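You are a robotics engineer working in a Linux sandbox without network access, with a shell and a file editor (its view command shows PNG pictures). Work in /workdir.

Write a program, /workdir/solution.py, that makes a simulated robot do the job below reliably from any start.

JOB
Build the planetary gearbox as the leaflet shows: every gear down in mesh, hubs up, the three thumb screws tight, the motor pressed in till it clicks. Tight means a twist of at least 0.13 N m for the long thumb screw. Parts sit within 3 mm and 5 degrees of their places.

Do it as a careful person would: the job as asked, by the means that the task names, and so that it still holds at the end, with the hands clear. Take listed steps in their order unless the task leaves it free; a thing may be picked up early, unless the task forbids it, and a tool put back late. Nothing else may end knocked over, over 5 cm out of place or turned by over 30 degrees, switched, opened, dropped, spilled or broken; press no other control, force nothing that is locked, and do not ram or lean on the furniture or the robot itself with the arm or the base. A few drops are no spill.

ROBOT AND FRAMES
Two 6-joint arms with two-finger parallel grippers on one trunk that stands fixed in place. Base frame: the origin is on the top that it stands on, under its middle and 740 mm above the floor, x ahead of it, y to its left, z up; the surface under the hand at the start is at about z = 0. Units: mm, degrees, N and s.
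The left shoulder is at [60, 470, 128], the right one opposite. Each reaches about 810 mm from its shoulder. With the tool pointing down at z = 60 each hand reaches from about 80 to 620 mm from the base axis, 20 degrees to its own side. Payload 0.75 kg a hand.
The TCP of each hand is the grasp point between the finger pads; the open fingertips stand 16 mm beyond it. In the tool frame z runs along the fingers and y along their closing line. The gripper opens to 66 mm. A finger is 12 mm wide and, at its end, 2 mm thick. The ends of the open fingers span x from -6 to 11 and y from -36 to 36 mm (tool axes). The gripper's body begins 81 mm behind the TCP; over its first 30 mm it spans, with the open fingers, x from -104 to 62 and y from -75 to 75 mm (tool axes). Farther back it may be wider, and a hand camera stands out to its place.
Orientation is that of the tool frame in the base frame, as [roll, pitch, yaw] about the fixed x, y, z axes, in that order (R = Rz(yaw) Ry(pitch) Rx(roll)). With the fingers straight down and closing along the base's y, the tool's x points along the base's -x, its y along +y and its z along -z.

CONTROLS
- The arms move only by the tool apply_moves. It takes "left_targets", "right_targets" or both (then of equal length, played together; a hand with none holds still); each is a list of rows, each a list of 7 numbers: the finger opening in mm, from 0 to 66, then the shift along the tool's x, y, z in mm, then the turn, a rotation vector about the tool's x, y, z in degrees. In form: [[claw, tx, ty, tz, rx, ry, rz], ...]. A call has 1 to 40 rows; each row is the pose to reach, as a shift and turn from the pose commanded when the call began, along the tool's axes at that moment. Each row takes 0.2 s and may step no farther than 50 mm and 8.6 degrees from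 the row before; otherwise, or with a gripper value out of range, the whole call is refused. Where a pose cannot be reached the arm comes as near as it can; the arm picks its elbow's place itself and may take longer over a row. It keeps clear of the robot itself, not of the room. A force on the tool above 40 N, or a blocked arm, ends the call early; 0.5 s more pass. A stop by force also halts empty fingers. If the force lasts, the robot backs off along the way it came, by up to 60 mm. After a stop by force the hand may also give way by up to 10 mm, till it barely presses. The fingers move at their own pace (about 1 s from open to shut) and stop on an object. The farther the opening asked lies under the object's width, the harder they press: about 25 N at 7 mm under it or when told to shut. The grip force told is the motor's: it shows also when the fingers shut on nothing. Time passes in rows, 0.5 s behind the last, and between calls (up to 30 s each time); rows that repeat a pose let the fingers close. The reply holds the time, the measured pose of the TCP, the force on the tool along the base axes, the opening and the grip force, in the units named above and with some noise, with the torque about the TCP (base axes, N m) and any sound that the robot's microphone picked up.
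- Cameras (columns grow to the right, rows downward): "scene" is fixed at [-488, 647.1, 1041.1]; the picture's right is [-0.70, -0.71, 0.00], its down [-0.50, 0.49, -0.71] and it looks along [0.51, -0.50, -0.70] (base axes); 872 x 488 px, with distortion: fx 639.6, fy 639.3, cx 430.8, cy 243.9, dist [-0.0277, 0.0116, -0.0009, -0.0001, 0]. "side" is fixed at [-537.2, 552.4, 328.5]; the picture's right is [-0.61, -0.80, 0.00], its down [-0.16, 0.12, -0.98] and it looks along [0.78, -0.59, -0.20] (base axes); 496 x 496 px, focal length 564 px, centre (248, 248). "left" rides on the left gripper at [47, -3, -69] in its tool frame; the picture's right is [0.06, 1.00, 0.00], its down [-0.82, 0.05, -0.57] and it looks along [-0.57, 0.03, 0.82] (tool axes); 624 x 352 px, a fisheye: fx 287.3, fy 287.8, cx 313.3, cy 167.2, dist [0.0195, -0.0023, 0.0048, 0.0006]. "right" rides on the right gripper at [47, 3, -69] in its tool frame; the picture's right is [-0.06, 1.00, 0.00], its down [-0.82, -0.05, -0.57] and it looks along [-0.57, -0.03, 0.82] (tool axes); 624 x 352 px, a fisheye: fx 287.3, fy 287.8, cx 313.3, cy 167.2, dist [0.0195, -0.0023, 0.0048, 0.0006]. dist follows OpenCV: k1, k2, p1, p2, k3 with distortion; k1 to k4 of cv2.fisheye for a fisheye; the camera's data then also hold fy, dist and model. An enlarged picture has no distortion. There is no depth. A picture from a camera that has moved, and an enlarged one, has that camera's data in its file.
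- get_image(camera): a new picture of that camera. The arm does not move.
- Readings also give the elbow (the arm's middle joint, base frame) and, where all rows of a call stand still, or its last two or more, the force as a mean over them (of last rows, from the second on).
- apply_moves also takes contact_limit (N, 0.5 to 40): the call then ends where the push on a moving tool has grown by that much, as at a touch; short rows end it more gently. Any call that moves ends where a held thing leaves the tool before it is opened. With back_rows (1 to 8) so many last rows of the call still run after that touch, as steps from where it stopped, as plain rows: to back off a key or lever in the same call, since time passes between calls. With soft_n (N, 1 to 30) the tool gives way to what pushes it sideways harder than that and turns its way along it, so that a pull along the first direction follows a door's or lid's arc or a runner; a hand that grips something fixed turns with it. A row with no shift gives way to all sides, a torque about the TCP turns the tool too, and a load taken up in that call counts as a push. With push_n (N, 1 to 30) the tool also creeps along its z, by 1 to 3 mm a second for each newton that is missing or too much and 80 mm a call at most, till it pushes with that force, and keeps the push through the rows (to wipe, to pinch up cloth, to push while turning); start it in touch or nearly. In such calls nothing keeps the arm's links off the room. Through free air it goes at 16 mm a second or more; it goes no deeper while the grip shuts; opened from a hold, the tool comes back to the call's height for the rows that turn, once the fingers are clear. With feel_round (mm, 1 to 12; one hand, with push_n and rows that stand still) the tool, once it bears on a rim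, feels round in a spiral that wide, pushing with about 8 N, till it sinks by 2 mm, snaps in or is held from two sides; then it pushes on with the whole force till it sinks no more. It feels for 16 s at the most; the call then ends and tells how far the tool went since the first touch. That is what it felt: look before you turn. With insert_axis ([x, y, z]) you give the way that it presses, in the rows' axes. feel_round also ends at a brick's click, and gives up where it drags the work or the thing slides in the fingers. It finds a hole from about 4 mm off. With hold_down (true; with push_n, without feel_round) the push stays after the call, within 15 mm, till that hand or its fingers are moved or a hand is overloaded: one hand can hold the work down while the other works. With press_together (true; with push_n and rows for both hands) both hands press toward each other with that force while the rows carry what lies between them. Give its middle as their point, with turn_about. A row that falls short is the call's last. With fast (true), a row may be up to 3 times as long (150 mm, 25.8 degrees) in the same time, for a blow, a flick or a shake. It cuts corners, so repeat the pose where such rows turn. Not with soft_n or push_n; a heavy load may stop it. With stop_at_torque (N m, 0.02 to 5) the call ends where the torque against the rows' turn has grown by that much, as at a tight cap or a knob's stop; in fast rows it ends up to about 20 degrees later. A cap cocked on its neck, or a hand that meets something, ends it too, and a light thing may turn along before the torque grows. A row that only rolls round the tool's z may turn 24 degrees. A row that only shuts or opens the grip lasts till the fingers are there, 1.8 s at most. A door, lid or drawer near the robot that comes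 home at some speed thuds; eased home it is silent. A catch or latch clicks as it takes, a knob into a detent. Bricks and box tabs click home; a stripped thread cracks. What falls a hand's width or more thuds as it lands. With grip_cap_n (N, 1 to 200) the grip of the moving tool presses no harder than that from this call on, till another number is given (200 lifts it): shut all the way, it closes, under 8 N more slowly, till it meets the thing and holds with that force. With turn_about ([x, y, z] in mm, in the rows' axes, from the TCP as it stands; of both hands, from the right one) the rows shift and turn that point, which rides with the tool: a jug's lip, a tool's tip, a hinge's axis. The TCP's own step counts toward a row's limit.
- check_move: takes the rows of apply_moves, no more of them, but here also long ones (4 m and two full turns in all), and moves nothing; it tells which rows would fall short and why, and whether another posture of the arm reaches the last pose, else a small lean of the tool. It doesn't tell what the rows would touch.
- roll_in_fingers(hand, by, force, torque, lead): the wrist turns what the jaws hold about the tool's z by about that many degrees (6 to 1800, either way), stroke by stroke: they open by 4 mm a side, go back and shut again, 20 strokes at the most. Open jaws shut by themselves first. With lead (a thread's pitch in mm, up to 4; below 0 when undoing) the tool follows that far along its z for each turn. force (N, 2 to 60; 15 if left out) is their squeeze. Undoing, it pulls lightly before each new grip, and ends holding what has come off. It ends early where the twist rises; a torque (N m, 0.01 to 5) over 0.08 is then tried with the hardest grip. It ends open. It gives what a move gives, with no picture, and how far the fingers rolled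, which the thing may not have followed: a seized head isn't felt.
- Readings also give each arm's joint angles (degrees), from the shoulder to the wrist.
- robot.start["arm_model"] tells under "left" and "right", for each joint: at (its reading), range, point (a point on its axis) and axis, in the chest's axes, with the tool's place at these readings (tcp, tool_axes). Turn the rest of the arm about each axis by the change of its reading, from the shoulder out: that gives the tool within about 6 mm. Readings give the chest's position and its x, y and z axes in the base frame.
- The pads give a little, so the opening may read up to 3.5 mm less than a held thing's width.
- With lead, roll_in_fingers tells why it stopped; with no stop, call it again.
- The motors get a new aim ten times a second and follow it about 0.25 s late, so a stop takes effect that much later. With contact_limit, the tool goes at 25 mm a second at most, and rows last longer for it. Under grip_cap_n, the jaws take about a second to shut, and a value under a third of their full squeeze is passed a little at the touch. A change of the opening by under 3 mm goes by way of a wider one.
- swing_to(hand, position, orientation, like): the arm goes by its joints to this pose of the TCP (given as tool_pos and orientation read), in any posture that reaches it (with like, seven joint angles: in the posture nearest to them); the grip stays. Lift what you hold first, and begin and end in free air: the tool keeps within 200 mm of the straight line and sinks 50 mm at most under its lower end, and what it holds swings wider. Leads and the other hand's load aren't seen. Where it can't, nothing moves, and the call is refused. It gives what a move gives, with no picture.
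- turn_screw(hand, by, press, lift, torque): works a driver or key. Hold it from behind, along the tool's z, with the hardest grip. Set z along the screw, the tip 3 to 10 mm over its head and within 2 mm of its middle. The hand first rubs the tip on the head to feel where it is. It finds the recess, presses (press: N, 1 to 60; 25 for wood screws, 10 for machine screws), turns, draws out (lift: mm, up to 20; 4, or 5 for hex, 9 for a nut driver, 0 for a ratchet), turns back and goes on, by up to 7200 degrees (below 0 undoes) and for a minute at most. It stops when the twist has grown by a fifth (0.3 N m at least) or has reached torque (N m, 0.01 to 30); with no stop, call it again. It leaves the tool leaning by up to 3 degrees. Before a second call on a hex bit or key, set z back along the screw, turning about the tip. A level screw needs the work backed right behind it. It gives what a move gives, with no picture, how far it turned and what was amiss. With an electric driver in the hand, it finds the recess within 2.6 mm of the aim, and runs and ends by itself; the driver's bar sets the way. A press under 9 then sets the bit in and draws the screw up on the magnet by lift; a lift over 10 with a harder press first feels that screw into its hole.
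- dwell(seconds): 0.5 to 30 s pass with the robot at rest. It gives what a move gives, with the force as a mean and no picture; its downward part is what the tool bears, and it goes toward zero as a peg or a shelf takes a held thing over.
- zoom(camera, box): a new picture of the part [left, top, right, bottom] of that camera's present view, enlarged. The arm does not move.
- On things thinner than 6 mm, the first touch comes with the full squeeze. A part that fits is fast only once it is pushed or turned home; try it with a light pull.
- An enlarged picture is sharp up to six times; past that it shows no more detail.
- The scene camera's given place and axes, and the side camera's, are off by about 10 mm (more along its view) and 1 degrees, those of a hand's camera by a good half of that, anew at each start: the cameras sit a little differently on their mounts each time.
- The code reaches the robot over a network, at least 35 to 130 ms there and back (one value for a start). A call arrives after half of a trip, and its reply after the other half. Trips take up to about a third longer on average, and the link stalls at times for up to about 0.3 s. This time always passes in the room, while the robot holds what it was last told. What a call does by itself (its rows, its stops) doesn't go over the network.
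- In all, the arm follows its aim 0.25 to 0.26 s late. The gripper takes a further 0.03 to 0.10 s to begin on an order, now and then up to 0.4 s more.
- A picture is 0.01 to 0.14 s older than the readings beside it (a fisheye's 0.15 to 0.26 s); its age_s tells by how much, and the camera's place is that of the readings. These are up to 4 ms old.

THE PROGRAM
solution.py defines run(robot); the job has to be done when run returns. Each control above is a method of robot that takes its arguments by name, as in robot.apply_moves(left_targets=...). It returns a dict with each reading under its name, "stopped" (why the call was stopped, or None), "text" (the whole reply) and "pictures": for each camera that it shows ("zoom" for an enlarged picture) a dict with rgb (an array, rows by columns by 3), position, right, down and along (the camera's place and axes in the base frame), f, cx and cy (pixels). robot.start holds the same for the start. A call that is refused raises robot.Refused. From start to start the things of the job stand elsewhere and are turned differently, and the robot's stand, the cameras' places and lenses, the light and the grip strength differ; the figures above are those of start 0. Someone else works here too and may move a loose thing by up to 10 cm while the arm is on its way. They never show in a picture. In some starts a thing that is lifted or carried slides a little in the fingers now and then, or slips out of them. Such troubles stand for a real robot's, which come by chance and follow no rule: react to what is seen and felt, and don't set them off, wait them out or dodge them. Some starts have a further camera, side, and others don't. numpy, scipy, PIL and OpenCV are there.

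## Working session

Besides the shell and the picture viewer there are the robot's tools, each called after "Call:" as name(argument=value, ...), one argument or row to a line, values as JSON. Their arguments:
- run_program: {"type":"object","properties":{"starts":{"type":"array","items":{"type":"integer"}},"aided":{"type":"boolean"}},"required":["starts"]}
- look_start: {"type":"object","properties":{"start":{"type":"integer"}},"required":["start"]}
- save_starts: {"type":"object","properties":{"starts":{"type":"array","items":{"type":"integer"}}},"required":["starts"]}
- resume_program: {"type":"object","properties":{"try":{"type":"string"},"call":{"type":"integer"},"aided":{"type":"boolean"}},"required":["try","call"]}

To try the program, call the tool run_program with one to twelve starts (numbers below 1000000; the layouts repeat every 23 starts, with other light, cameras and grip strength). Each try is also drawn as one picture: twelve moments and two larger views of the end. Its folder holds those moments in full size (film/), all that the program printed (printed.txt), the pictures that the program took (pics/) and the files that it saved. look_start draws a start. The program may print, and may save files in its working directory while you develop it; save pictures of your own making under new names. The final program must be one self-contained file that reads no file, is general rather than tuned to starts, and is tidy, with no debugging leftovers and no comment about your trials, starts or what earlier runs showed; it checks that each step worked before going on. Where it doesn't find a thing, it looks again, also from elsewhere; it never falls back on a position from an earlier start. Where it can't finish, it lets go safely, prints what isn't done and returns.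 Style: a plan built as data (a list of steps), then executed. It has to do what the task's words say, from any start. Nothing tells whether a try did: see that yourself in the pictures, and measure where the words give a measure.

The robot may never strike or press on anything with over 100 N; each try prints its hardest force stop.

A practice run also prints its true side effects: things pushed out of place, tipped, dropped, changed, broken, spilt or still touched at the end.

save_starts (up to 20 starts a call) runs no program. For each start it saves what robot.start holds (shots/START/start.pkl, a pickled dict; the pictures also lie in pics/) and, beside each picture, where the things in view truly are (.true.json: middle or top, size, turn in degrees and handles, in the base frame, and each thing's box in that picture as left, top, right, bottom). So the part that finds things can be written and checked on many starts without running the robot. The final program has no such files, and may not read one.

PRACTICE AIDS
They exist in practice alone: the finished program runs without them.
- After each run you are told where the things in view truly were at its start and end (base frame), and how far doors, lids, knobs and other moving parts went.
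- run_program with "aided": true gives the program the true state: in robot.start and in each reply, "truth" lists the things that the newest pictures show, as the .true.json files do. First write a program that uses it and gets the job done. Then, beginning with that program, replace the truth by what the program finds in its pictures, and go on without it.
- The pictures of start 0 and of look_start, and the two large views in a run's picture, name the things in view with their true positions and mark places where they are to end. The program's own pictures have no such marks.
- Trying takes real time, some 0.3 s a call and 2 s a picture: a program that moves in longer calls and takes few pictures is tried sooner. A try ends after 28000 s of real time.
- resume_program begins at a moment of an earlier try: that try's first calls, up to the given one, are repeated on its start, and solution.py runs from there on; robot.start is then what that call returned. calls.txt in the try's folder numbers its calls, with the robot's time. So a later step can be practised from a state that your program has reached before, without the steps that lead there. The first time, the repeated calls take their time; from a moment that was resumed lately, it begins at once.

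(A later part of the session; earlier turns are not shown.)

```bash
cd /workdir; grep -h '^T[01]' runs/00[5-7]*/printed.txt; cat runs/005*/printed.txt
```

```text
T0 09:42:09
T1 09:43:11
T0 09:42:07
T1 09:43:04
T0 09:42:10
T1 09:43:08
T0 09:42:09
left start 0.0 [352.4 224.3 223.5] qc [40.03  4.33 85.53  0.03 90.17 39.99] c-q [-0.11 -0.47  0.6   0.2  -0.82 -0.  ] tau [-0.01  0.04  0.22 -0.03  0.13 -0.01] None
1 1.6 [182.1 247.6 242.2] qc [ 61.37 -20.47 108.56   0.04  91.93  61.33] c-q [ 0.04 -0.92  1.2   0.15 -0.76  0.14] tau [ 0.22 -0.13 -1.23  0.18 -0.84 -0.01] None
2 3.6 [169.9   4.2 127.8] qc [76.81 26.13 71.76  0.04 82.11 76.77] c-q [ 0.06  0.14 -0.66  0.11 -0.38  0.24] tau [ 0.12  0.59  1.98  0.11  1.23 -0.01] None
  2.0 4.4 [155.4  -1.3 121.3] qc [77.81 28.13 69.76  2.04 84.11 78.77] c-q [-0.15  0.09 -0.61  0.59 -0.21  0.16] tau [ 0.59  1.01  2.05  0.14  1.09 -0.02] None
  1.7 5.3 [156.4  -1.5 121.8] qc [77.66 27.83 70.06  1.74 83.81 78.47] c-q [-0.19 -0.35  0.03  0.31 -0.79 -0.14] tau [-0.14  0.28  1.61 -0.11  1.1   0.01] None
  1.4 6.1 [157.4  -1.6 121.7] qc [77.51 27.53 70.36  1.44 83.51 78.17] c-q [-0.35 -0.61  0.24  0.29 -0.9  -0.38] tau [ 0.34 -0.09 -0.44  0.2  -0.24 -0.01] None
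  1.1 6.9 [159.7  -1.4 121.6] qc [77.36 27.23 70.66  1.14 83.21 77.87] c-q [-0.32 -1.02  0.71  0.24 -1.32 -0.14] tau [0.14 0.38 0.52 0.11 0.29 0.04] None
  0.8 7.8 [162.8  -1.5 119. ] qc [77.21 26.93 70.96  0.84 82.91 77.57] c-q [-0.21 -1.23  0.37  0.16 -0.62 -0.21] tau [-0.25 -0.2  -1.52  0.   -1.17  0.02] None
  0.5 8.8 [165.2  -1.  118.5] qc [77.06 26.63 71.26  0.54 82.61 77.27] c-q [-0.32 -1.53  0.58  0.48 -0.8  -0.46] tau [ 0.34 -0.6  -2.32  0.18 -1.55  0.02] None
  0.2 9.6 [167.1  -0.4 117.9] qc [76.91 26.33 71.56  0.24 82.31 76.97] c-q [-0.29 -1.8   0.71  0.3  -0.94 -0.1 ] tau [-0.01 -0.21 -2.28  0.07 -1.7   0.02] None
 -0.1 10.5 [169.8   0.8 117.8] qc [76.76 26.03 71.86 -0.06 82.01 76.67] c-q [-0.14 -1.96  0.77  0.11 -1.12 -0.11] tau [ 0.    0.28 -2.06  0.04 -1.76  0.02] None
 -0.4 11.3 [171.2   1.3 119.8] qc [76.61 25.73 72.16 -0.36 81.71 76.37] c-q [-0.2  -1.82  0.73  0.02 -1.06 -0.36] tau [-0.2  -0.4  -2.45 -0.03 -1.78  0.02] None
 -0.7 12.2 [174.    2.4 120.9] qc [76.46 25.43 72.46 -0.66 81.41 76.07] c-q [-0.13 -1.7   0.56  0.06 -0.92  0.  ] tau [ 0.36 -0.14 -1.79  0.22 -1.33  0.04] None
 -1.0 13.1 [176.1   3.4 121.5] qc [76.31 25.13 72.76 -0.96 81.11 75.77] c-q [-0.13 -1.52  0.19  0.06 -0.55 -0.2 ] tau [ 0.23 -0.35 -2.47  0.15 -1.75  0.01] None
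 -1.3 13.9 [177.7   4.3 121.8] qc [76.16 24.83 73.06 -1.26 80.81 75.47] c-q [-0.31 -1.82  0.54  0.33 -1.05 -0.12] tau [ 0.22  0.48 -0.47  0.15 -0.68  0.04] None
 -1.6 14.7 [179.6   4.  123.3] qc [76.01 24.53 73.36 -1.56 80.51 75.17] c-q [-0.38 -1.94  0.83  0.34 -1.14 -0.49] tau [ 0.11 -0.75 -2.5   0.05 -1.56  0.  ] None
 -2.0 15.5 [182.5   5.2 124.7] qc [75.81 24.13 73.76 -1.96 80.11 74.77] c-q [-0.33 -1.82  0.65  0.24 -0.96 -0.19] tau [ 0.18  0.23 -1.9   0.1  -1.56  0.  ] None
 -1.7 16.3 [182.4   5.7 124.9] qc [75.96 24.43 73.46 -1.66 80.41 75.07] c-q [-0.14 -1.49  0.36  0.47 -0.81  0.16] tau [-0.31  0.39 -0.51 -0.15 -0.7   0.02] None
 -1.4 17.3 [181.4   5.4 124.9] qc [76.11 24.73 73.16 -1.36 80.71 75.37] c-q [ 0.01 -1.2   0.07  0.44 -0.51  0.12] tau [-0.1   0.36 -0.63 -0.03 -0.74 -0.02] None
 -1.1 18.1 [179.7   6.2 125.7] qc [76.26 25.03 72.86 -1.06 81.01 75.67] c-q [ 0.04 -0.87 -0.12  0.63 -0.69  0.42] tau [-0.2   1.24  1.64 -0.08  0.61  0.03] None
 -0.8 18.9 [177.9   5.3 127.9] qc [76.41 25.33 72.56 -0.76 81.31 75.97] c-q [ 0.01 -0.55 -0.02  0.79 -0.76  0.07] tau [-0.24  0.73  1.68 -0.11  0.91  0.  ] None
 -0.5 19.7 [175.1   4.1 129.5] qc [76.56 25.63 72.26 -0.46 81.61 76.27] c-q [ 0.05 -0.35  0.15  0.48 -0.89  0.26] tau [ 0.13  0.31  1.81 -0.02  1.26  0.  ] None
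 -0.2 20.7 [172.5   3.7 129. ] qc [76.71 25.93 71.96 -0.16 81.91 76.57] c-q [ 0.09 -0.11 -0.14  0.28 -0.66  0.12] tau [0.06 0.5  1.82 0.02 1.19 0.  ] None
  0.1 21.5 [171.2   3.3 127.9] qc [76.86 26.23 71.66  0.14 82.21 76.87] c-q [ 0.09 -0.1  -0.19  0.55 -0.64  0.28] tau [ 0.3   0.92  2.18  0.03  1.23 -0.05] None
  0.4 22.4 [169.    2.6 127. ] qc [77.01 26.53 71.36  0.44 82.51 77.17] c-q [ 0.13  0.07 -0.44  0.45 -0.34  0.03] tau [-0.28 -0.11  1.47 -0.18  1.22  0.  ] None
  0.7 23.1 [166.9   1.8 126.1] qc [77.16 26.83 71.06  0.74 82.81 77.47] c-q [-0.01  0.05 -0.41  0.81 -0.35  0.03] tau [-0.03  0.45  1.51 -0.08  0.96 -0.06] None
  1.0 24.0 [164.    0.6 125.3] qc [77.31 27.13 70.76  1.04 83.11 77.77] c-q [ 0.08 -0.06 -0.2   0.36 -0.52  0.28] tau [ 0.17  0.61  2.04 -0.    1.29  0.  ] None
  1.3 24.8 [161.9   0.3 124.6] qc [77.46 27.43 70.46  1.34 83.41 78.07] c-q [ 0.01  0.1  -0.4   0.58 -0.38 -0.13] tau [ 0.32  0.79  2.17  0.03  1.33 -0.04] None
  1.6 25.8 [159.7  -0.6 123.6] qc [77.61 27.73 70.16  1.64 83.71 78.37] c-q [ 0.03 -0.32  0.25  0.53 -1.11  0.09] tau [-0.12  0.33  1.6  -0.15  1.21 -0.01] None
  2.0 26.8 [157.7  -1.9 123.2] qc [77.81 28.13 69.76  2.04 84.11 78.77] c-q [ 0.16  0.05 -0.17  0.47 -0.43  0.47] tau [-0.12  0.31  1.32 -0.15  0.91 -0.02] None
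swing 27.7 [169.5  18.2 165.1] qc [76.25 21.06 70.21  0.04 88.73 76.21] c-q [-0.11 -1.74 -0.16 -0.02  0.25 -0.3 ] tau [-0.35 -0.18 -2.36 -0.09 -1.97 -0.01] None
t: 27.7
left_tool_pos: [169.5, 18.2, 165.1]
left_orientation: [178.4, -0.4, -179.8]
left_contact_force: [2.9, -8.7, 0.8]
left_torque: [-0.16, 0.03, -0.01]
left_width: 66.0
left_grip_force: 0.0
left_joint angles: [76.4, 22.8, 0.0, 70.4, 0.1, 88.5, 76.5]
left_elbow: [99.9, 302.9, 381.1]
right_tool_pos
1 30.0 [179.9 297.5 237.9] qc [ 54.76 -28.56 114.76   0.03  93.83  54.72] c-q [-0.48 -0.65  0.06  0.06  0.16 -0.57] tau [-0.06 -0.01 -1.09  0.01 -0.79  0.01] None
right start 0.0 [ 395.4 -469.7  218.2] qc [ 0.06 -4.51 97.13  0.   87.42  0.02] c-q [-0.06 -0.52  0.58  0.1  -0.86  0.04] tau [-0.32 -0.21  0.05 -0.22  0.16 -0.02] None
1 32.2 [ 179.9 -253.5  238.5] qc [ 61.38 -20.49 108.58   0.04  91.92  61.34] c-q [ 0.41 -0.02 -0.27 -0.05 -0.65  0.51] tau [0.16 0.33 1.39 0.07 0.45 0.  ] None
2 34.2 [170.4  -5.3 125.5] qc [76.82 26.12 71.79  0.05 82.09 76.77] c-q [ 0.2   0.02 -0.91 -0.01 -0.35  0.3 ] tau [-0.    0.26  1.95 -0.01  1.43  0.  ] None
  2.0 35.0 [155.9   0.1 119.7] qc [77.82 28.12 69.79  2.05 84.09 78.77] c-q [-0.01  0.02 -0.8   0.47 -0.27  0.43] tau [ 0.06  0.85  2.27 -0.07  1.37 -0.02] None
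  1.7 35.8 [155.9   0.3 119.9] qc [77.67 27.82 70.09  1.75 83.79 78.47] c-q [-0.16 -0.32 -0.41  0.16 -0.63  0.03] tau [-0.22  0.55  2.08 -0.18  1.36  0.02] None
  1.4 36.7 [157.4   1.  119.9] qc [77.52 27.52 70.39  1.45 83.49 78.17] c-q [-0.23 -0.73  0.08  0.04 -0.88 -0.22] tau [ 0.37 -0.09 -0.43  0.24 -0.2   0.01] None
  1.1 37.5 [159.4   0.8 120. ] qc [77.37 27.22 70.69  1.15 83.19 77.87] c-q [-0.22 -0.97  0.31 -0.07 -1.03 -0.38] tau [-0.23 -0.21 -0.65 -0.02 -0.37  0.02] None
  0.8 38.4 [161.8   0.7 117.9] qc [77.22 26.92 70.99  0.85 82.89 77.57] c-q [-0.29 -1.29  0.24  0.13 -0.75 -0.18] tau [-0.16 -0.08 -1.7   0.01 -1.28  0.02] None
  0.5 39.2 [164.6   0.2 118.2] qc [77.07 26.62 71.29  0.55 82.59 77.27] c-q [-0.11 -1.6   0.63 -0.16 -1.13 -0.15] tau [-0.05  0.36 -0.44  0.07 -0.62  0.03] None
  0.2 40.2 [166.5  -0.3 116.7] qc [76.92 26.32 71.59  0.25 82.29 76.97] c-q [-0.23 -1.79  0.45  0.03 -0.87 -0.09] tau [ 0.24 -0.03 -2.01  0.2  -1.6   0.03] None
 -0.1 41.0 [168.7  -0.8 117.2] qc [76.77 26.02 71.89 -0.05 81.99 76.67] c-q [-0.13 -1.91  0.56 -0.21 -0.94 -0.16] tau [-0.16 -0.38 -2.12  0.01 -1.47  0.02] None
 -0.4 41.8 [171.1  -1.2 118.8] qc [76.62 25.72 72.19 -0.35 81.69 76.37] c-q [-0.09 -1.84  0.58 -0.28 -0.86  0.2 ] tau [-0.32 -0.63 -2.43 -0.05 -1.6   0.02] None
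 -0.7 42.6 [173.6  -2.5 119.6] qc [76.47 25.42 72.49 -0.65 81.39 76.07] c-q [-0.19 -1.77  0.43  0.08 -0.81 -0.06] tau [-0.    0.1  -2.09  0.05 -1.68  0.02] None
 -1.0 43.5 [175.2  -2.9 120.1] qc [76.32 25.12 72.79 -0.95 81.09 75.77] c-q [-0.18 -2.04  0.76 -0.12 -1.16 -0.22] tau [ 0.13 -0.04 -2.23  0.09 -1.72  0.03] None
 -1.3 44.3 [177.6  -3.8 121.9] qc [76.17 24.82 73.09 -1.25 80.79 75.47] c-q [-0.14 -1.77  0.49 -0.14 -0.86  0.02] tau [-0.01  0.03 -2.09  0.05 -1.63  0.04] None
 -1.6 45.1 [181.3  -4.9 122.6] qc [76.02 24.52 73.39 -1.55 80.49 75.17] c-q [-0.03 -1.84  0.55  0.03 -0.91  0.01] tau [-0.13 -0.68 -2.65 -0.03 -1.73 -0.04] None
 -2.0 45.9 [182.4  -5.5 124.4] qc [75.82 24.12 73.79 -1.95 80.09 74.77] c-q [-0.14 -1.93  0.78 -0.22 -1.2   0.17] tau [ 0.11  0.1  -2.22  0.1  -1.81 -0.01] None
 -1.7 46.7 [182.4  -5.6 124.6] qc [75.97 24.42 73.49 -1.65 80.39 75.07] c-q [-0.02 -1.51  0.33  0.15 -0.75  0.34] tau [-0.33  0.42 -1.1  -0.21 -1.13 -0.02] None
 -1.4 47.6 [181.9  -5.4 124.7] qc [76.12 24.72 73.19 -1.35 80.69 75.37] c-q [ 0.07 -1.23  0.09  0.45 -0.49  0.17] tau [-0.07  0.27 -0.84 -0.08 -0.82 -0.01] None
 -1.1 48.4 [180.  -6. 125.] qc [76.27 25.02 72.89 -1.05 80.99 75.67] c-q [ 0.12 -0.91 -0.19  0.5  -0.52  0.01] tau [ 0.25  1.08  1.31  0.09  0.4  -0.01] None
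 -0.8 49.2 [177.5  -5.9 125.3] qc [76.42 25.32 72.59 -0.75 81.29 75.97] c-q [ 0.13 -0.64 -0.38  0.43 -0.5   0.24] tau [-0.11  0.79  1.7  -0.06  0.86  0.02] None
 -0.5 50.0 [175.3  -4.9 126.4] qc [76.57 25.62 72.29 -0.45 81.59 76.27] c-q [ 0.09 -0.36 -0.42  0.51 -0.39  0.38] tau [ 0.1   0.55  1.3  -0.03  0.76 -0.03] None
 -0.2 50.9 [173.2  -4.6 127.1] qc [76.72 25.92 71.99 -0.15 81.89 76.57] c-q [ 0.19 -0.09 -0.54  0.31 -0.37  0.21] tau [-0.32  0.55  1.82 -0.19  1.19  0.  ] None
  0.1 51.7 [169.6  -3.1 126.4] qc [76.87 26.22 71.69  0.15 82.19 76.87] c-q [ 0.01 -0.23 -0.26  0.28 -0.6   0.24] tau [0.19 0.89 2.12 0.03 1.24 0.  ] None
  0.4 52.5 [169.   -2.4 125.4] qc [77.02 26.52 71.39  0.45 82.49 77.17] c-q [ 0.17 -0.35 -0.08  0.34 -0.72  0.08] tau [ 0.39  0.74  2.15  0.08  1.3  -0.02] None
  0.7 53.3 [166.7  -1.6 125.4] qc [77.17 26.82 71.09  0.75 82.79 77.47] c-q [ 0.21 -0.1  -0.3   0.22 -0.44  0.23] tau [ 0.3   0.17  1.39  0.06  1.01 -0.01] None
  1.0 54.1 [163.7  -1.6 123.2] qc [77.32 27.12 70.79  1.05 83.09 77.77] c-q [ 0.01 -0.11 -0.53  0.53 -0.41  0.28] tau [-0.31  0.47  1.92 -0.21  1.26 -0.04] None
  1.3 54.9 [161.8  -0.6 122.6] qc [77.47 27.42 70.49  1.35 83.39 78.07] c-q [ 0.11 -0.09 -0.49  0.34 -0.37  0.11] tau [ 0.25  0.42  1.84  0.02  1.25 -0.02] None
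  1.6 55.8 [160.   -0.3 121.6] qc [77.62 27.72 70.19  1.65 83.69 78.37] c-q [ 0.22 -0.1  -0.49  0.2  -0.45  0.43] tau [ 0.07  1.14  2.38 -0.07  1.28  0.02] None
  2.0 56.6 [156.7   1.1 120.1] qc [77.82 28.12 69.79  2.05 84.09 78.77] c-q [ 0.04 -0.12 -0.49  0.53 -0.32  0.06] tau [ 0.19  0.91  2.35 -0.01  1.38 -0.03] None
swing 57.5 [169.6 -18.  165. ] qc [76.25 21.05 70.24  0.05 88.72 76.21] c-q [-0.01 -1.75 -0.16 -0.23  0.31  0.01] tau [-0.09 -0.07 -1.82  0.02 -1.48  0.01] None
t: 57.5
left_tool_pos: [179.0, 300.0, 237.3]
left_orientation: [179.3, -0.3, -179.9]
left_contact_force: [0.0, -1.2, -0.5]
left_torque: [-0.05, 0.01, 0.01]
left_width: 66.0
left_grip_force: 0.1
left_joint angles: [55.1, -28.2, 0.0, 115.1, -0.1, 93.9, 55.2]
left_elbow: [8.9, 543.1, 421.0]
right_tool_
1 59.8 [ 179.2 -297.3  237.3] qc [ 54.77 -28.58 114.77   0.04  93.83  54.73] c-q [-0.53 -0.59 -0.11 -0.08  0.28 -0.63] tau [-0.29 -0.08 -1.13 -0.19 -0.76  0.03] None
T1 09:43:11
T0 09:42:07
left start 0.0 [312.7 278.  313. ] qc [ 37.25  -5.91  80.44   0.02 105.51  37.21] c-q [-0.02 -0.53  0.58  0.04 -0.83  0.09] tau [-0.21 -0.38 -0.37 -0.11 -0.03 -0.01] None
1 1.4 [180.6 251.2 239.9] qc [ 61.41 -20.47 108.62   0.04  91.87  61.36] c-q [ 0.22 -0.44  0.35  0.04 -0.8   0.43] tau [-0.03  0.15 -1.26 -0.07 -0.76  0.01] None
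2 3.4 [168.9   5.2 127.7] qc [76.84 26.15 71.8   0.04 82.06 76.78] c-q [-0.01  0.53 -1.31  0.07  0.07  0.28] tau [-0.3   0.75  1.86 -0.15  1.06 -0.02] None
  2.0 4.1 [154.9  -0.5 121.5] qc [77.84 28.15 69.8   2.04 84.06 78.78] c-q [-0.04  0.15 -0.68  0.23 -0.38  0.43] tau [0.46 0.59 1.94 0.11 1.23 0.01] None
  1.7 4.9 [154.7  -0.8 121.7] qc [77.69 27.85 70.1   1.74 83.76 78.48] c-q [-0.21 -0.19 -0.27 -0.08 -0.74 -0.  ] tau [0.26 0.35 1.22 0.15 0.76 0.04] None
  1.4 5.7 [156.3  -1.7 121.6] qc [77.54 27.55 70.4   1.44 83.46 78.18] c-q [-0.3  -0.49  0.03 -0.13 -0.69 -0.17] tau [ 0.18 -0.    0.28  0.12  0.23 -0.  ] None
  1.1 6.7 [159.7  -0.6 119.6] qc [77.39 27.25 70.7   1.14 83.16 77.88] c-q [-0.2  -0.8  -0.04 -0.01 -0.64 -0.18] tau [-0.08 -0.73 -1.47  0.03 -0.8  -0.01] None
  0.8 7.4 [161.2  -0.2 119.5] qc [77.24 26.95 71.    0.84 82.86 77.58] c-q [-0.22 -1.07  0.2  -0.19 -0.89 -0.16] tau [ 0.36  0.4   0.02  0.21 -0.24  0.01] None
  0.5 8.2 [163.3   0.2 118.6] qc [77.09 26.65 71.3   0.54 82.56 77.28] c-q [-0.33 -1.41  0.4   0.03 -1.04 -0.39] tau [ 0.16 -0.14 -1.59  0.07 -1.21 -0.03] None
  0.2 9.0 [166.5   0.9 117.9] qc [76.94 26.35 71.6   0.24 82.26 76.98] c-q [-0.09 -1.67  0.49 -0.26 -1.09  0.09] tau [-0.15 -0.28 -2.1   0.01 -1.5   0.02] None
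 -0.1 9.8 [168.5   1.7 118.5] qc [76.79 26.05 71.9  -0.06 81.96 76.68] c-q [-0.1  -1.45  0.07 -0.28 -0.6  -0.12] tau [ 0.42  0.14 -1.88  0.22 -1.54  0.01] None
 -0.4 10.5 [171.    2.6 119.8] qc [76.64 25.75 72.2  -0.36 81.66 76.38] c-q [-0.26 -1.43  0.09  0.2  -0.67 -0.05] tau [ 0.22  0.02 -2.    0.08 -1.56  0.01] None
 -0.7 11.3 [172.5   3.  119.6] qc [76.49 25.45 72.5  -0.66 81.36 76.08] c-q [-0.23 -1.73  0.35 -0.1  -0.93 -0.27] tau [-0.06  0.18 -2.    0.01 -1.66 -0.  ] None
 -1.0 12.1 [174.6   4.3 120.9] qc [76.34 25.15 72.8  -0.96 81.06 75.78] c-q [-0.22 -1.46 -0.03 -0.09 -0.63  0.03] tau [ 0.07 -0.07 -2.19  0.09 -1.66  0.01] None
 -1.3 12.8 [176.8   5.3 122.8] qc [76.19 24.85 73.1  -1.26 80.76 75.48] c-q [-0.21 -1.24 -0.2  -0.09 -0.48 -0.06] tau [-0.11 -0.2  -2.43 -0.   -1.79  0.03] None
 -1.6 13.7 [179.6   6.  123.4] qc [76.04 24.55 73.4  -1.56 80.46 75.18] c-q [-0.1  -1.48  0.11 -0.19 -0.8  -0.23] tau [ 0.06  0.43 -0.78  0.1  -0.9   0.  ] None
 -2.0 14.5 [181.8   6.7 125.1] qc [75.84 24.15 73.8  -1.96 80.06 74.78] c-q [-0.19 -1.47  0.18 -0.18 -0.84 -0.09] tau [-0.35 -0.32 -2.33 -0.09 -1.63  0.03] None
 -1.7 15.3 [182.    6.7 124.6] qc [75.99 24.45 73.5  -1.66 80.36 75.08] c-q [-0.01 -1.13 -0.28  0.1  -0.32  0.24] tau [-0.23  1.05 -0.43 -0.08 -0.93  0.02] None
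 -1.4 16.1 [180.3   6.7 124.7] qc [76.14 24.75 73.2  -1.36 80.66 75.38] c-q [-0.03 -0.84 -0.55  0.32 -0.19 -0.01] tau [-0.48  0.84  0.54 -0.21 -0.07  0.  ] None
 -1.1 16.8 [178.6   6.4 126.5] qc [76.29 25.05 72.9  -1.06 80.96 75.68] c-q [ 0.07 -0.6  -0.4   0.25 -0.48  0.31] tau [-0.09  0.44  0.66 -0.09  0.25 -0.02] None
 -0.8 17.6 [176.3   5.6 127.4] qc [76.44 25.35 72.6  -0.76 81.26 75.98] c-q [ 0.02 -0.29 -0.53  0.33 -0.31 -0.05] tau [0.33 0.57 1.24 0.11 0.65 0.01] None
 -0.5 18.4 [174.    4.7 129.6] qc [76.59 25.65 72.3  -0.46 81.56 76.28] c-q [ 0.09 -0.01 -0.37  0.11 -0.48  0.15] tau [ 0.15  0.5   1.81  0.02  1.15 -0.01] None
 -0.2 19.1 [171.6   4.2 128.6] qc [76.74 25.95 72.   -0.16 81.86 76.58] c-q [-0.03  0.11 -0.58  0.36 -0.32  0.19] tau [0.23 0.51 1.65 0.07 0.99 0.  ] None
  0.1 20.0 [169.4   4.  127.9] qc [76.89 26.25 71.7   0.14 82.16 76.88] c-q [-0.04  0.26 -0.77  0.4  -0.24 -0.03] tau [-0.06  0.52  1.86 -0.07  1.16  0.01] None
  0.4 20.8 [167.7   2.7 126.8] qc [77.04 26.55 71.4   0.44 82.46 77.18] c-q [ 0.07  0.11 -0.55  0.26 -0.32  0.19] tau [0.35 0.78 2.03 0.11 1.18 0.  ] None
< truncated lines 120-145 >
...0.46 -0.45 -2.36  0.31 -1.61  0.01] None
  0.2 37.4 [165.9  -1.2 121.7] qc [76.93 26.31 71.66  0.24 82.24 76.98] c-q [-0.24 -1.11  0.32 -0.06 -1.01  0.01] tau [ 0.11 -0.47 -2.29  0.1  -1.55 -0.02] None
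 -0.1 38.1 [169.   -1.9 122.6] qc [76.78 26.01 71.96 -0.06 81.94 76.68] c-q [-0.2  -1.23  0.49  0.12 -1.16 -0.18] tau [ 0.03  0.3  -1.91  0.02 -1.62 -0.02] None
 -0.4 38.9 [170.9  -2.3 122.9] qc [76.63 25.71 72.26 -0.36 81.64 76.38] c-q [-0.2  -1.42  0.67  0.01 -1.31  0.14] tau [ 0.17  0.24 -1.48  0.13 -1.36 -0.  ] None
 -0.7 39.7 [172.7  -2.9 125.5] qc [76.48 25.41 72.56 -0.66 81.34 76.08] c-q [-0.29 -1.22  0.66  0.11 -1.29 -0.06] tau [ 0.29 -0.23 -2.16  0.16 -1.54  0.01] None
 -1.0 40.4 [175.4  -3.6 126.7] qc [76.33 25.11 72.86 -0.96 81.04 75.78] c-q [-0.18 -1.36  0.94 -0.02 -1.57 -0.22] tau [ 0.33 -0.04 -1.95  0.18 -1.54  0.03] None
 -1.3 41.2 [177.5  -4.5 127.4] qc [76.18 24.81 73.16 -1.26 80.74 75.48] c-q [-0.18 -1.19  0.61 -0.02 -1.22  0.07] tau [ 0.15 -0.53 -2.34  0.14 -1.54  0.03] None
 -1.6 42.1 [179.6  -5.7 129. ] qc [76.03 24.51 73.46 -1.56 80.44 75.18] c-q [-0.19 -1.01  0.44 -0.   -1.13 -0.03] tau [ 0.38 -0.11 -2.03  0.18 -1.52 -0.02] None
 -2.0 42.9 [182.8  -6.2 130.5] qc [75.83 24.11 73.86 -1.96 80.04 74.78] c-q [-0.17 -1.11  0.63  0.   -1.18  0.13] tau [ 0.09 -0.63 -2.62  0.03 -1.71  0.  ] None
 -1.7 43.6 [182.8  -6.3 130.6] qc [75.98 24.41 73.56 -1.66 80.34 75.08] c-q [-0.01 -0.78  0.31  0.3  -0.89  0.43] tau [-0.19  0.78  0.05 -0.09 -0.45 -0.01] None
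 -1.4 44.4 [181.2  -6.9 131.6] qc [76.13 24.71 73.26 -1.36 80.64 75.38] c-q [ 0.01 -0.51  0.25  0.49 -1.16  0.14] tau [0.28 0.89 1.07 0.11 0.28 0.02] None
 -1.1 45.2 [178.2  -6.6 132.3] qc [76.28 25.01 72.96 -1.06 80.94 75.68] c-q [-0.11 -0.14 -0.03  0.59 -1.01  0.29] tau [ 0.27  1.11  1.56  0.05  0.59 -0.04] None
 -0.8 46.0 [175.4  -5.2 134. ] qc [76.43 25.31 72.66 -0.76 81.24 75.98] c-q [-0.14  0.13  0.07  0.45 -0.99 -0.02] tau [0.17 0.45 1.81 0.02 1.16 0.  ] None
 -0.5 46.8 [173.8  -4.8 134.8] qc [76.58 25.61 72.36 -0.46 81.54 76.28] c-q [ 0.02  0.43 -0.08  0.23 -0.87  0.37] tau [ 0.09  0.58  1.92 -0.03  1.18 -0.03] None
 -0.2 47.5 [171.9  -4.1 133.9] qc [76.73 25.91 72.06 -0.16 81.84 76.58] c-q [-0.05  0.48 -0.16  0.48 -0.78 -0.04] tau [-0.14  0.26  1.12 -0.08  0.69  0.01] None
  0.1 48.3 [169.5  -3.6 133. ] qc [76.88 26.21 71.76  0.14 82.14 76.88] c-q [-0.09  0.27  0.2   0.53 -1.3   0.11] tau [ 0.36  0.29  1.6   0.12  1.06 -0.02] None
  0.4 49.1 [167.7  -3.2 132. ] qc [77.03 26.51 71.46  0.44 82.44 77.18] c-q [ 0.01  0.48 -0.14  0.43 -0.95  0.4 ] tau [-0.14  0.49  1.47 -0.14  0.95 -0.05] None
  0.7 49.9 [165.6  -2.  130.6] qc [77.18 26.81 71.16  0.74 82.74 77.48] c-q [ 0.04  0.45 -0.18  0.35 -0.77  0.23] tau [-0.03  1.06  2.18 -0.02  1.17  0.01] None
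  1.0 50.6 [162.9  -1.1 130.4] qc [77.33 27.11 70.86  1.04 83.04 77.78] c-q [-0.13  0.45 -0.03  0.6  -0.92 -0.18] tau [-0.23  0.59  1.87 -0.16  1.13 -0.02] None
  1.3 51.4 [160.5  -0.1 129.1] qc [77.48 27.41 70.56  1.34 83.34 78.08] c-q [ 0.02  0.34  0.07  0.16 -0.98  0.12] tau [-0.12  0.47  1.92 -0.16  1.26 -0.07] None
  1.6 52.2 [159.   -0.  128.6] qc [77.63 27.71 70.26  1.64 83.64 78.38] c-q [-0.01  0.6  -0.27  0.47 -0.7   0.14] tau [-0.08  1.    2.18 -0.1   1.2   0.03] None
  2.0 53.2 [155.2   1.3 126.8] qc [77.83 28.11 69.86  2.04 84.04 78.78] c-q [-0.08  0.31  0.09  0.38 -1.07  0.23] tau [-0.18  0.04  1.06 -0.17  0.79 -0.01] None
swing 54.1 [170.1 -17.6 165.2] qc [76.27 21.03 70.32  0.04 88.66 76.22] c-q [ 0.06 -1.71 -0.18 -0.28  0.49 -0.32] tau [ 0.02 -0.26 -2.02  0.1  -1.66  0.01] None
t: 54.1
left_tool_pos: [179.8, 299.1, 236.9]
left_orientation: [179.3, -0.2, -180.0]
left_contact_force: [0.4, -1.1, 0.4]
left_torque: [-0.01, 0.0, 0.0]
left_width: 66.0
left_grip_force: 0.0
left_joint angles: [55.2, -28.0, 0.0, 115.0, -0.2, 93.7, 55.1]
left_elbow: [10.0, 543.0, 421.1]
right_tool_po
1 56.2 [ 180.4 -296.5  237.4] qc [ 54.78 -28.6  114.83   0.03  93.79  54.74] c-q [-0.44 -0.9   0.13 -0.02  0.27 -0.34] tau [-0.06 -0.06 -1.09 -0.   -0.82  0.01] None
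T1 09:43:04
T0 09:42:10
left start 0.0 [334.8 250.4 270.2] qc [38.64 -0.93 83.08  0.03 97.88 38.6 ] c-q [-0.   -0.44  0.52  0.   -0.72  0.1 ] tau [-0.1  -0.28 -0.14 -0.03  0.05  0.01] None
1 1.4 [183.4 249.7 241.7] qc [ 61.4  -20.47 108.59   0.04  91.89  61.35] c-q [ 0.75 -0.88  1.06 -0.14 -0.95  1.05] tau [ 0.11  0.1  -1.07  0.08 -0.59 -0.03] None
2 3.3 [167.3   4.2 128.5] qc [76.83 26.15 71.77  0.05 82.08 76.77] c-q [-0.18  0.48 -1.08 -0.06 -0.04  0.13] tau [-0.18  0.75  2.1  -0.01  1.26  0.01] None
  2.0 4.1 [154.1  -0.2 122.7] qc [77.83 28.15 69.77  2.05 84.08 78.77] c-q [-0.21  0.63 -1.22  0.44  0.14  0.23] tau [0.09 0.53 2.09 0.01 1.37 0.01] None
  1.7 4.8 [154.5  -0.7 123.4] qc [77.68 27.85 70.07  1.75 83.78 78.47] c-q [-0.28  0.22 -0.6   0.03 -0.38 -0.19] tau [ 0.23 -0.47  0.27  0.12  0.53  0.  ] None
  1.4 5.6 [157.8  -0.9 124.3] qc [77.53 27.55 70.37  1.45 83.48 78.17] c-q [-0.2  -0.04 -0.18  0.1  -0.57 -0.22] tau [-0.24  0.21  1.14 -0.04  0.91 -0.02] None
  1.1 6.4 [159.6  -1.6 124.3] qc [77.38 27.25 70.67  1.15 83.18 77.87] c-q [-0.35 -0.35  0.15  0.27 -0.61 -0.18] tau [ 0.6   0.52  0.17  0.31 -0.06  0.02] None
  0.8 7.2 [161.7  -1.3 123. ] qc [77.23 26.95 70.97  0.85 82.88 77.57] c-q [-0.3  -0.71  0.29  0.07 -0.68 -0.29] tau [ 0.15 -0.36 -1.22  0.14 -0.73  0.01] None
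  0.5 7.9 [164.3  -0.2 122.5] qc [77.08 26.65 71.27  0.55 82.58 77.27] c-q [-0.21 -0.96  0.42  0.01 -0.91  0.01] tau [ 0.11 -0.6  -1.59  0.09 -0.91  0.02] None
  0.2 8.7 [166.8  -0.1 122.1] qc [76.93 26.35 71.57  0.25 82.28 76.97] c-q [-0.19 -1.25  0.63 -0.01 -0.97 -0.15] tau [ 0.26 -0.53 -1.97  0.18 -1.23  0.03] None
 -0.1 9.4 [169.8   1.8 120.7] qc [76.78 26.05 71.87 -0.05 81.98 76.67] c-q [-0.09 -1.51  0.59  0.06 -1.19 -0.26] tau [-0.01  0.02 -2.04  0.05 -1.61  0.01] None
 -0.4 10.2 [170.8   1.6 120.4] qc [76.63 25.75 72.17 -0.35 81.68 76.37] c-q [-0.27 -1.62  0.53  0.1  -0.94 -0.14] tau [ 0.13 -0.15 -2.05  0.09 -1.51  0.03] None
 -0.7 10.9 [173.5   3.  121.2] qc [76.48 25.45 72.47 -0.65 81.38 76.07] c-q [-0.11 -1.42  0.16 -0.09 -0.63 -0.16] tau [-0.01 -0.38 -2.42  0.08 -1.68  0.05] None
 -1.0 11.7 [176.    3.2 122.4] qc [76.33 25.15 72.77 -0.95 81.08 75.77] c-q [-0.2  -1.58  0.46  0.18 -0.83 -0.19] tau [-0.37 -0.5  -2.56 -0.13 -1.73  0.02] None
 -1.3 12.4 [177.3   3.6 122.7] qc [76.18 24.85 73.07 -1.25 80.78 75.47] c-q [-0.23 -1.83  0.74 -0.02 -1.13 -0.28] tau [-0.58  0.23 -1.34 -0.16 -1.23  0.02] None
 -1.6 13.2 [179.9   4.9 124.1] qc [76.03 24.55 73.37 -1.55 80.48 75.17] c-q [-0.09 -1.62  0.48 -0.22 -0.93 -0.01] tau [-0.14  0.26 -1.99  0.01 -1.65  0.07] None
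 -2.0 13.9 [182.8   5.4 125.6] qc [75.83 24.15 73.77 -1.95 80.08 74.77] c-q [-0.18 -1.89  0.95 -0.03 -1.35  0.11] tau [-0.11  0.19 -1.9   0.01 -1.54 -0.01] None
 -1.7 14.8 [182.5   5.2 126.1] qc [75.98 24.45 73.47 -1.65 80.38 75.07] c-q [-0.02 -1.32  0.31  0.16 -0.6   0.33] tau [-0.09  0.77 -0.07 -0.05 -0.54  0.  ] None
 -1.4 15.5 [180.7   5.7 126.1] qc [76.13 24.75 73.17 -1.35 80.68 75.37] c-q [-0.01 -1.01  0.01  0.32 -0.57  0.02] tau [-0.55  1.05  1.   -0.25  0.18  0.  ] None
 -1.1 16.3 [178.9   5.7 127.3] qc [76.28 25.05 72.87 -1.05 80.98 75.67] c-q [ 0.04 -0.71 -0.06  0.35 -0.67  0.27] tau [ 0.25  1.14  1.35  0.06  0.42 -0.01] None
 -0.8 17.0 [177.4   4.6 129.8] qc [76.43 25.35 72.57 -0.75 81.28 75.97] c-q [ 0.14 -0.33 -0.    0.28 -0.61  0.08] tau [-0.15  0.67  1.77 -0.11  1.02 -0.01] None
 -0.5 17.8 [174.7   3.6 130. ] qc [76.58 25.65 72.27 -0.45 81.58 76.27] c-q [-0.05 -0.1  -0.16  0.58 -0.39  0.14] tau [ 0.02 -0.71  0.77 -0.02  1.04 -0.  ] None
 -0.2 18.5 [172.8   2.5 129. ] qc [76.73 25.95 71.97 -0.15 81.88 76.57] c-q [ 0.04 -0.12 -0.12  0.41 -0.32  0.35] tau [-0.08  0.79  1.93 -0.02  1.11  0.01] None
  0.1 19.3 [170.3   2.2 129.4] qc [76.88 26.25 71.67  0.15 82.18 76.87] c-q [-0.07  0.16 -0.31  0.63 -0.24  0.  ] tau [-0.25 -0.05  0.97 -0.11  0.76  0.01] None
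  0.4 20.0 [167.7   1.7 128. ] qc [77.03 26.55 71.37  0.45 82.48 77.17] c-q [ 0.1   0.07 -0.25  0.11 -0.41  0.34] tau [-0.26  0.68  1.94 -0.18  1.16 -0.02] None
  0.7 20.8 [165.6   1.7 128. ] qc [77.18 26.85 71.07  0.75 82.78 77.47] c-q [ 0.03  0.31 -0.46  0.35 -0.35  0.03] tau [-0.35  0.67  1.65 -0.23  0.91 -0.03] None
  1.0 21.5 [163.3   1.1 125.5] qc [77.33 27.15 70.77  1.05 83.08 77.77] c-q [-0.05  0.26 -0.68  0.51 -0.12  0.13] tau [-0.3   0.44  1.85 -0.2   1.17 -0.04] None
  1.3 22.3 [161.4  -0.1 125.3] qc [77.48 27.45 70.47  1.35 83.38 78.07] c-q [ 0.08  0.16 -0.37  0.25 -0.34  0.08] tau [-0.4   0.24  1.71 -0.22  1.18 -0.01] None
  1.6 23.0 [159.1  -0.8 124.4] qc [77.63 27.75 70.17  1.65 83.68 78.37] c-q [-0.03  0.15 -0.35  0.51 -0.37  0.12] tau [ 0.13  0.58  2.08 -0.04  1.32 -0.01] None
  2.0 23.9 [156.2  -1.3 122.9] qc [77.83 28.15 69.77  2.05 84.08 78.77] c-q [ 0.12  0.2  -0.48  0.16 -0.32  0.19] tau [-0.05  0.43  2.05 -0.12  1.4  -0.02] None
swing 24.8 [169.9  18.2 164.4] qc [76.26 21.07 70.23  0.04 88.7  76.22] c-q [ 0.   -1.95  0.04 -0.16  0.02 -0.18] tau [-0.26  0.44 -1.07 -0.09 -1.22 -0.04] None
t: 24.8
left_tool_pos: [169.9, 18.2, 164.4]
left_orientation: [178.2, -0.6, -179.8]
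left_contact_force: [1.9, -5.1, -0.8]
left_torque: [-0.14, 0.01, -0.04]
left_width: 65.9
left_grip_force: 0.1
left_joint angles: [76.2, 23.0, 0.0, 70.2, 0.2, 88.7, 76.4]
left_elbow: [101.0, 303.1, 381.1]
right_tool_p
1 26.9 [180.7 295.6 239.1] qc [ 54.8  -28.57 114.79   0.04  93.79  54.75] c-q [-0.49 -1.19  0.66 -0.05 -0.11 -0.59] tau [ 0.13 -0.25 -1.28  0.17 -0.7  -0.01] None
right start 0.0 [ 396.5 -471.1  263.9] qc [-0.2  -4.06 87.9   0.   96.2  -0.25] c-q [ 0.06 -0.53  0.6  -0.1  -0.87  0.05] tau [ 0.17 -0.08 -0.09  0.1  -0.01  0.03] None
1 29.1 [ 181.2 -250.9  240.1] qc [ 61.38 -20.52 108.63   0.04  91.91  61.34] c-q [ 0.27 -0.75  0.64  0.09 -1.1   0.27] tau [ 0.18  0.56  1.66  0.07  0.79 -0.02] None
2 31.0 [168.7  -4.1 126.6] qc [76.83 26.1  71.85  0.05 82.06 76.78] c-q [-0.02 -0.04 -0.6  -0.04 -0.5  -0.01] tau [-0.07  0.92  2.16 -0.11  1.24 -0.04] None
  2.0 31.8 [155.1   2.7 120.7] qc [77.83 28.1  69.85  2.05 84.06 78.78] c-q [-0.1  -0.32 -0.05  0.31 -0.5  -0.05] tau [ 0.41  0.55  2.12  0.05  1.4  -0.03] None
  1.7 32.6 [155.4   2.9 120.8] qc [77.68 27.8  70.15  1.75 83.76 78.48] c-q [-0.26 -0.66  0.34  0.1  -0.83 -0.38] tau [ 0.1   0.7   1.83  0.06  1.09 -0.02] None
  1.4 33.3 [157.3   3.  120.8] qc [77.53 27.5  70.45  1.45 83.46 78.18] c-q [-0.35 -0.94  0.61  0.18 -0.95 -0.67] tau [ 0.2  -0.24 -1.12  0.18 -0.72  0.03] None
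  1.1 34.1 [160.3   2.2 118. ] qc [77.38 27.2  70.75  1.15 83.16 77.88] c-q [-0.14 -1.23  0.36 -0.1  -0.63  0.  ] tau [ 0.27 -0.18 -1.83  0.2  -1.34 -0.  ] None
  0.8 34.8 [162.4   0.7 116.7] qc [77.23 26.9  71.05  0.85 82.86 77.58] c-q [-0.24 -1.5   0.36  0.17 -0.85 -0.23] tau [ 0.08 -0.1  -1.64  0.1  -1.26 -0.02] None
  0.5 35.6 [163.4   0.4 116.3] qc [77.08 26.6  71.35  0.55 82.56 77.28] c-q [-0.38 -1.68  0.39  0.14 -0.84 -0.46] tau [ 0.42 -0.07 -2.23  0.2  -1.72 -0.02] None
  0.2 36.3 [167.7   0.3 117.2] qc [76.93 26.3  71.65  0.25 82.26 76.98] c-q [-0.06 -1.97  0.85 -0.08 -1.1  -0.31] tau [-0.25  0.39 -1.55 -0.04 -1.43  0.05] None
 -0.1 37.1 [169.3   0.1 118.5] qc [76.78 26.   71.95 -0.05 81.96 76.68] c-q [-0.12 -1.99  0.95 -0.13 -1.12  0.04] tau [ 0.12 -0.56 -2.33  0.09 -1.55 -0.  ] None
 -0.4 37.8 [171.7  -0.  120.1] qc [76.63 25.7  72.25 -0.35 81.66 76.38] c-q [-0.29 -1.98  1.05  0.29 -1.06 -0.29] tau [-0.31 -0.18 -2.25 -0.1  -1.65  0.02] None
 -0.7 38.6 [172.2  -1.  121. ] qc [76.48 25.4  72.55 -0.65 81.36 76.08] c-q [-0.35 -2.06  1.17 -0.01 -1.39 -0.51] tau [-0.12  0.09 -1.85 -0.07 -1.54 -0.  ] None
 -1.0 39.3 [174.4  -2.  122. ] qc [76.33 25.1  72.85 -0.95 81.06 75.78] c-q [-0.43 -1.83  0.79  0.2  -1.01 -0.22] tau [ 0.22  0.32 -1.66  0.16 -1.44  0.01] None
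 -1.3 40.1 [177.5  -2.6 122.1] qc [76.18 24.8  73.15 -1.25 80.76 75.48] c-q [-0.21 -2.15  1.15 -0.09 -1.34 -0.24] tau [ 0.27  0.17 -1.29  0.17 -1.24  0.05] None
 -1.6 40.8 [179.2  -3.1 123.5] qc [76.03 24.5  73.45 -1.55 80.46 75.18] c-q [-0.35 -1.99  0.96  0.1  -1.07 -0.51] tau [ 0.11 -0.3  -2.43  0.08 -1.75  0.  ] None
 -2.0 41.6 [182.3  -4.8 125.7] qc [75.83 24.1  73.85 -1.95 80.06 74.78] c-q [-0.34 -1.72  0.69  0.18 -0.91 -0.29] tau [ 0.2  -0.1  -2.17  0.1  -1.64  0.01] None
 -1.7 42.3 [181.8  -4.6 125.6] qc [75.98 24.4  73.55 -1.65 80.36 75.08] c-q [-0.16 -1.41  0.35  0.26 -0.54 -0.03] tau [ 0.36 -0.38 -2.18  0.04 -1.47 -0.04] None
 -1.4 43.1 [181.1  -5.6 125.5] qc [76.13 24.7  73.25 -1.35 80.66 75.38] c-q [-0.   -1.06 -0.04  0.42 -0.46 -0.2 ] tau [ 0.26 -0.11 -0.74  0.02 -0.62 -0.04] None
 -1.1 43.8 [179.3  -5.5 125.5] qc [76.28 25.   72.95 -1.05 80.96 75.68] c-q [ 0.14 -0.78 -0.29  0.23 -0.31  0.07] tau [-0.29  0.7   0.81 -0.17  0.22 -0.02] None
 -0.8 44.7 [178.1  -5.6 127.3] qc [76.43 25.3  72.65 -0.75 81.26 75.98] c-q [ 0.22 -0.45 -0.29  0.35 -0.49  0.24] tau [-0.2   0.95  1.9  -0.11  0.99 -0.03] None
 -0.5 45.5 [175.   -4.9 129.5] qc [76.58 25.6  72.35 -0.45 81.56 76.28] c-q [ 0.14 -0.22 -0.06  0.28 -0.85  0.28] tau [-0.15  0.57  1.93 -0.09  1.2   0.  ] None
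 -0.2 46.2 [171.8  -3.2 129.1] qc [76.73 25.9  72.05 -0.15 81.86 76.58] c-q [ 0.05 -0.12 -0.1   0.16 -0.61 -0.1 ] tau [-0.28  0.67  2.1  -0.14  1.29  0.  ] None
  0.1 47.0 [170.2  -2.5 128.9] qc [76.88 26.2  71.75  0.15 82.16 76.88] c-q [-0.03 -0.11  0.03  0.52 -0.74 -0.04] tau [-0.11  0.18  1.58 -0.09  1.1  -0.01] None
  0.4 47.7 [168.2  -1.9 128.8] qc [77.03 26.5  71.45  0.45 82.46 77.18] c-q [ 0.04  0.16 -0.25  0.41 -0.44  0.24] tau [-0.12  0.09  1.2  -0.12  0.98  0.  ] None
  0.7 48.5 [167.2  -0.9 126.3] qc [77.18 26.8  71.15  0.75 82.76 77.48] c-q [ 0.15 -0.35  0.29  0.46 -0.92 -0.06] tau [-0.5   0.87  2.3  -0.29  1.39 -0.03] None
  1.0 49.2 [165.   -0.5 126.1] qc [77.33 27.1  70.85  1.05 83.06 77.78] c-q [ 0.17 -0.01 -0.12  0.44 -0.52  0.15] tau [ 0.02 -0.11  1.07 -0.1   0.99 -0.02] None
  1.3 50.0 [162.6  -0.4 123.9] qc [77.48 27.4  70.55  1.35 83.36 78.08] c-q [ 0.14 -0.27  0.04  0.49 -0.9   0.31] tau [ 0.12  0.68  2.16 -0.01  1.37 -0.02] None
  1.6 50.8 [159.9   0.4 123.5] qc [77.63 27.7  70.25  1.65 83.66 78.38] c-q [ 0.13 -0.07 -0.16  0.36 -0.66  0.01] tau [-0.61  0.23  1.42 -0.34  1.07  0.01] None
  2.0 51.5 [157.2   1.6 122.3] qc [77.83 28.1  69.85  2.05 84.06 78.78] c-q [ 0.25 -0.17 -0.    0.13 -0.75  0.31] tau [-0.23  0.16  1.68 -0.2   1.24 -0.01] None
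swing 52.4 [169.8 -17.2 164.8] qc [76.26 21.02 70.31  0.05 88.68 76.22] c-q [-0.06 -1.99  0.18 -0.11  0.14 -0.25] tau [ 0.05 -0.17 -1.83  0.13 -1.51  0.03] None
t: 52.4
left_tool_pos: [179.8, 298.3, 238.5]
left_orientation: [179.2, -0.5, -179.9]
left_contact_force: [0.3, -1.2, 0.1]
left_torque: [0.0, -0.05, 0.01]
left_width: 65.9
left_grip_force: 0.1
left_joint angles: [55.1, -27.7, 0.0, 114.5, 0.0, 94.2, 55.2]
left_elbow: [9.9, 541.0, 421.2]
right_tool_pos
1 54.5 [ 177.5 -299.6  239.1] qc [ 54.77 -28.61 114.82   0.04  93.82  54.73] c-q [-0.61 -0.11 -0.1  -0.02 -0.29 -0.61] tau [ 0.33 -0.05 -0.94  0.36 -0.69 -0.02] None
T1 09:43:08
```

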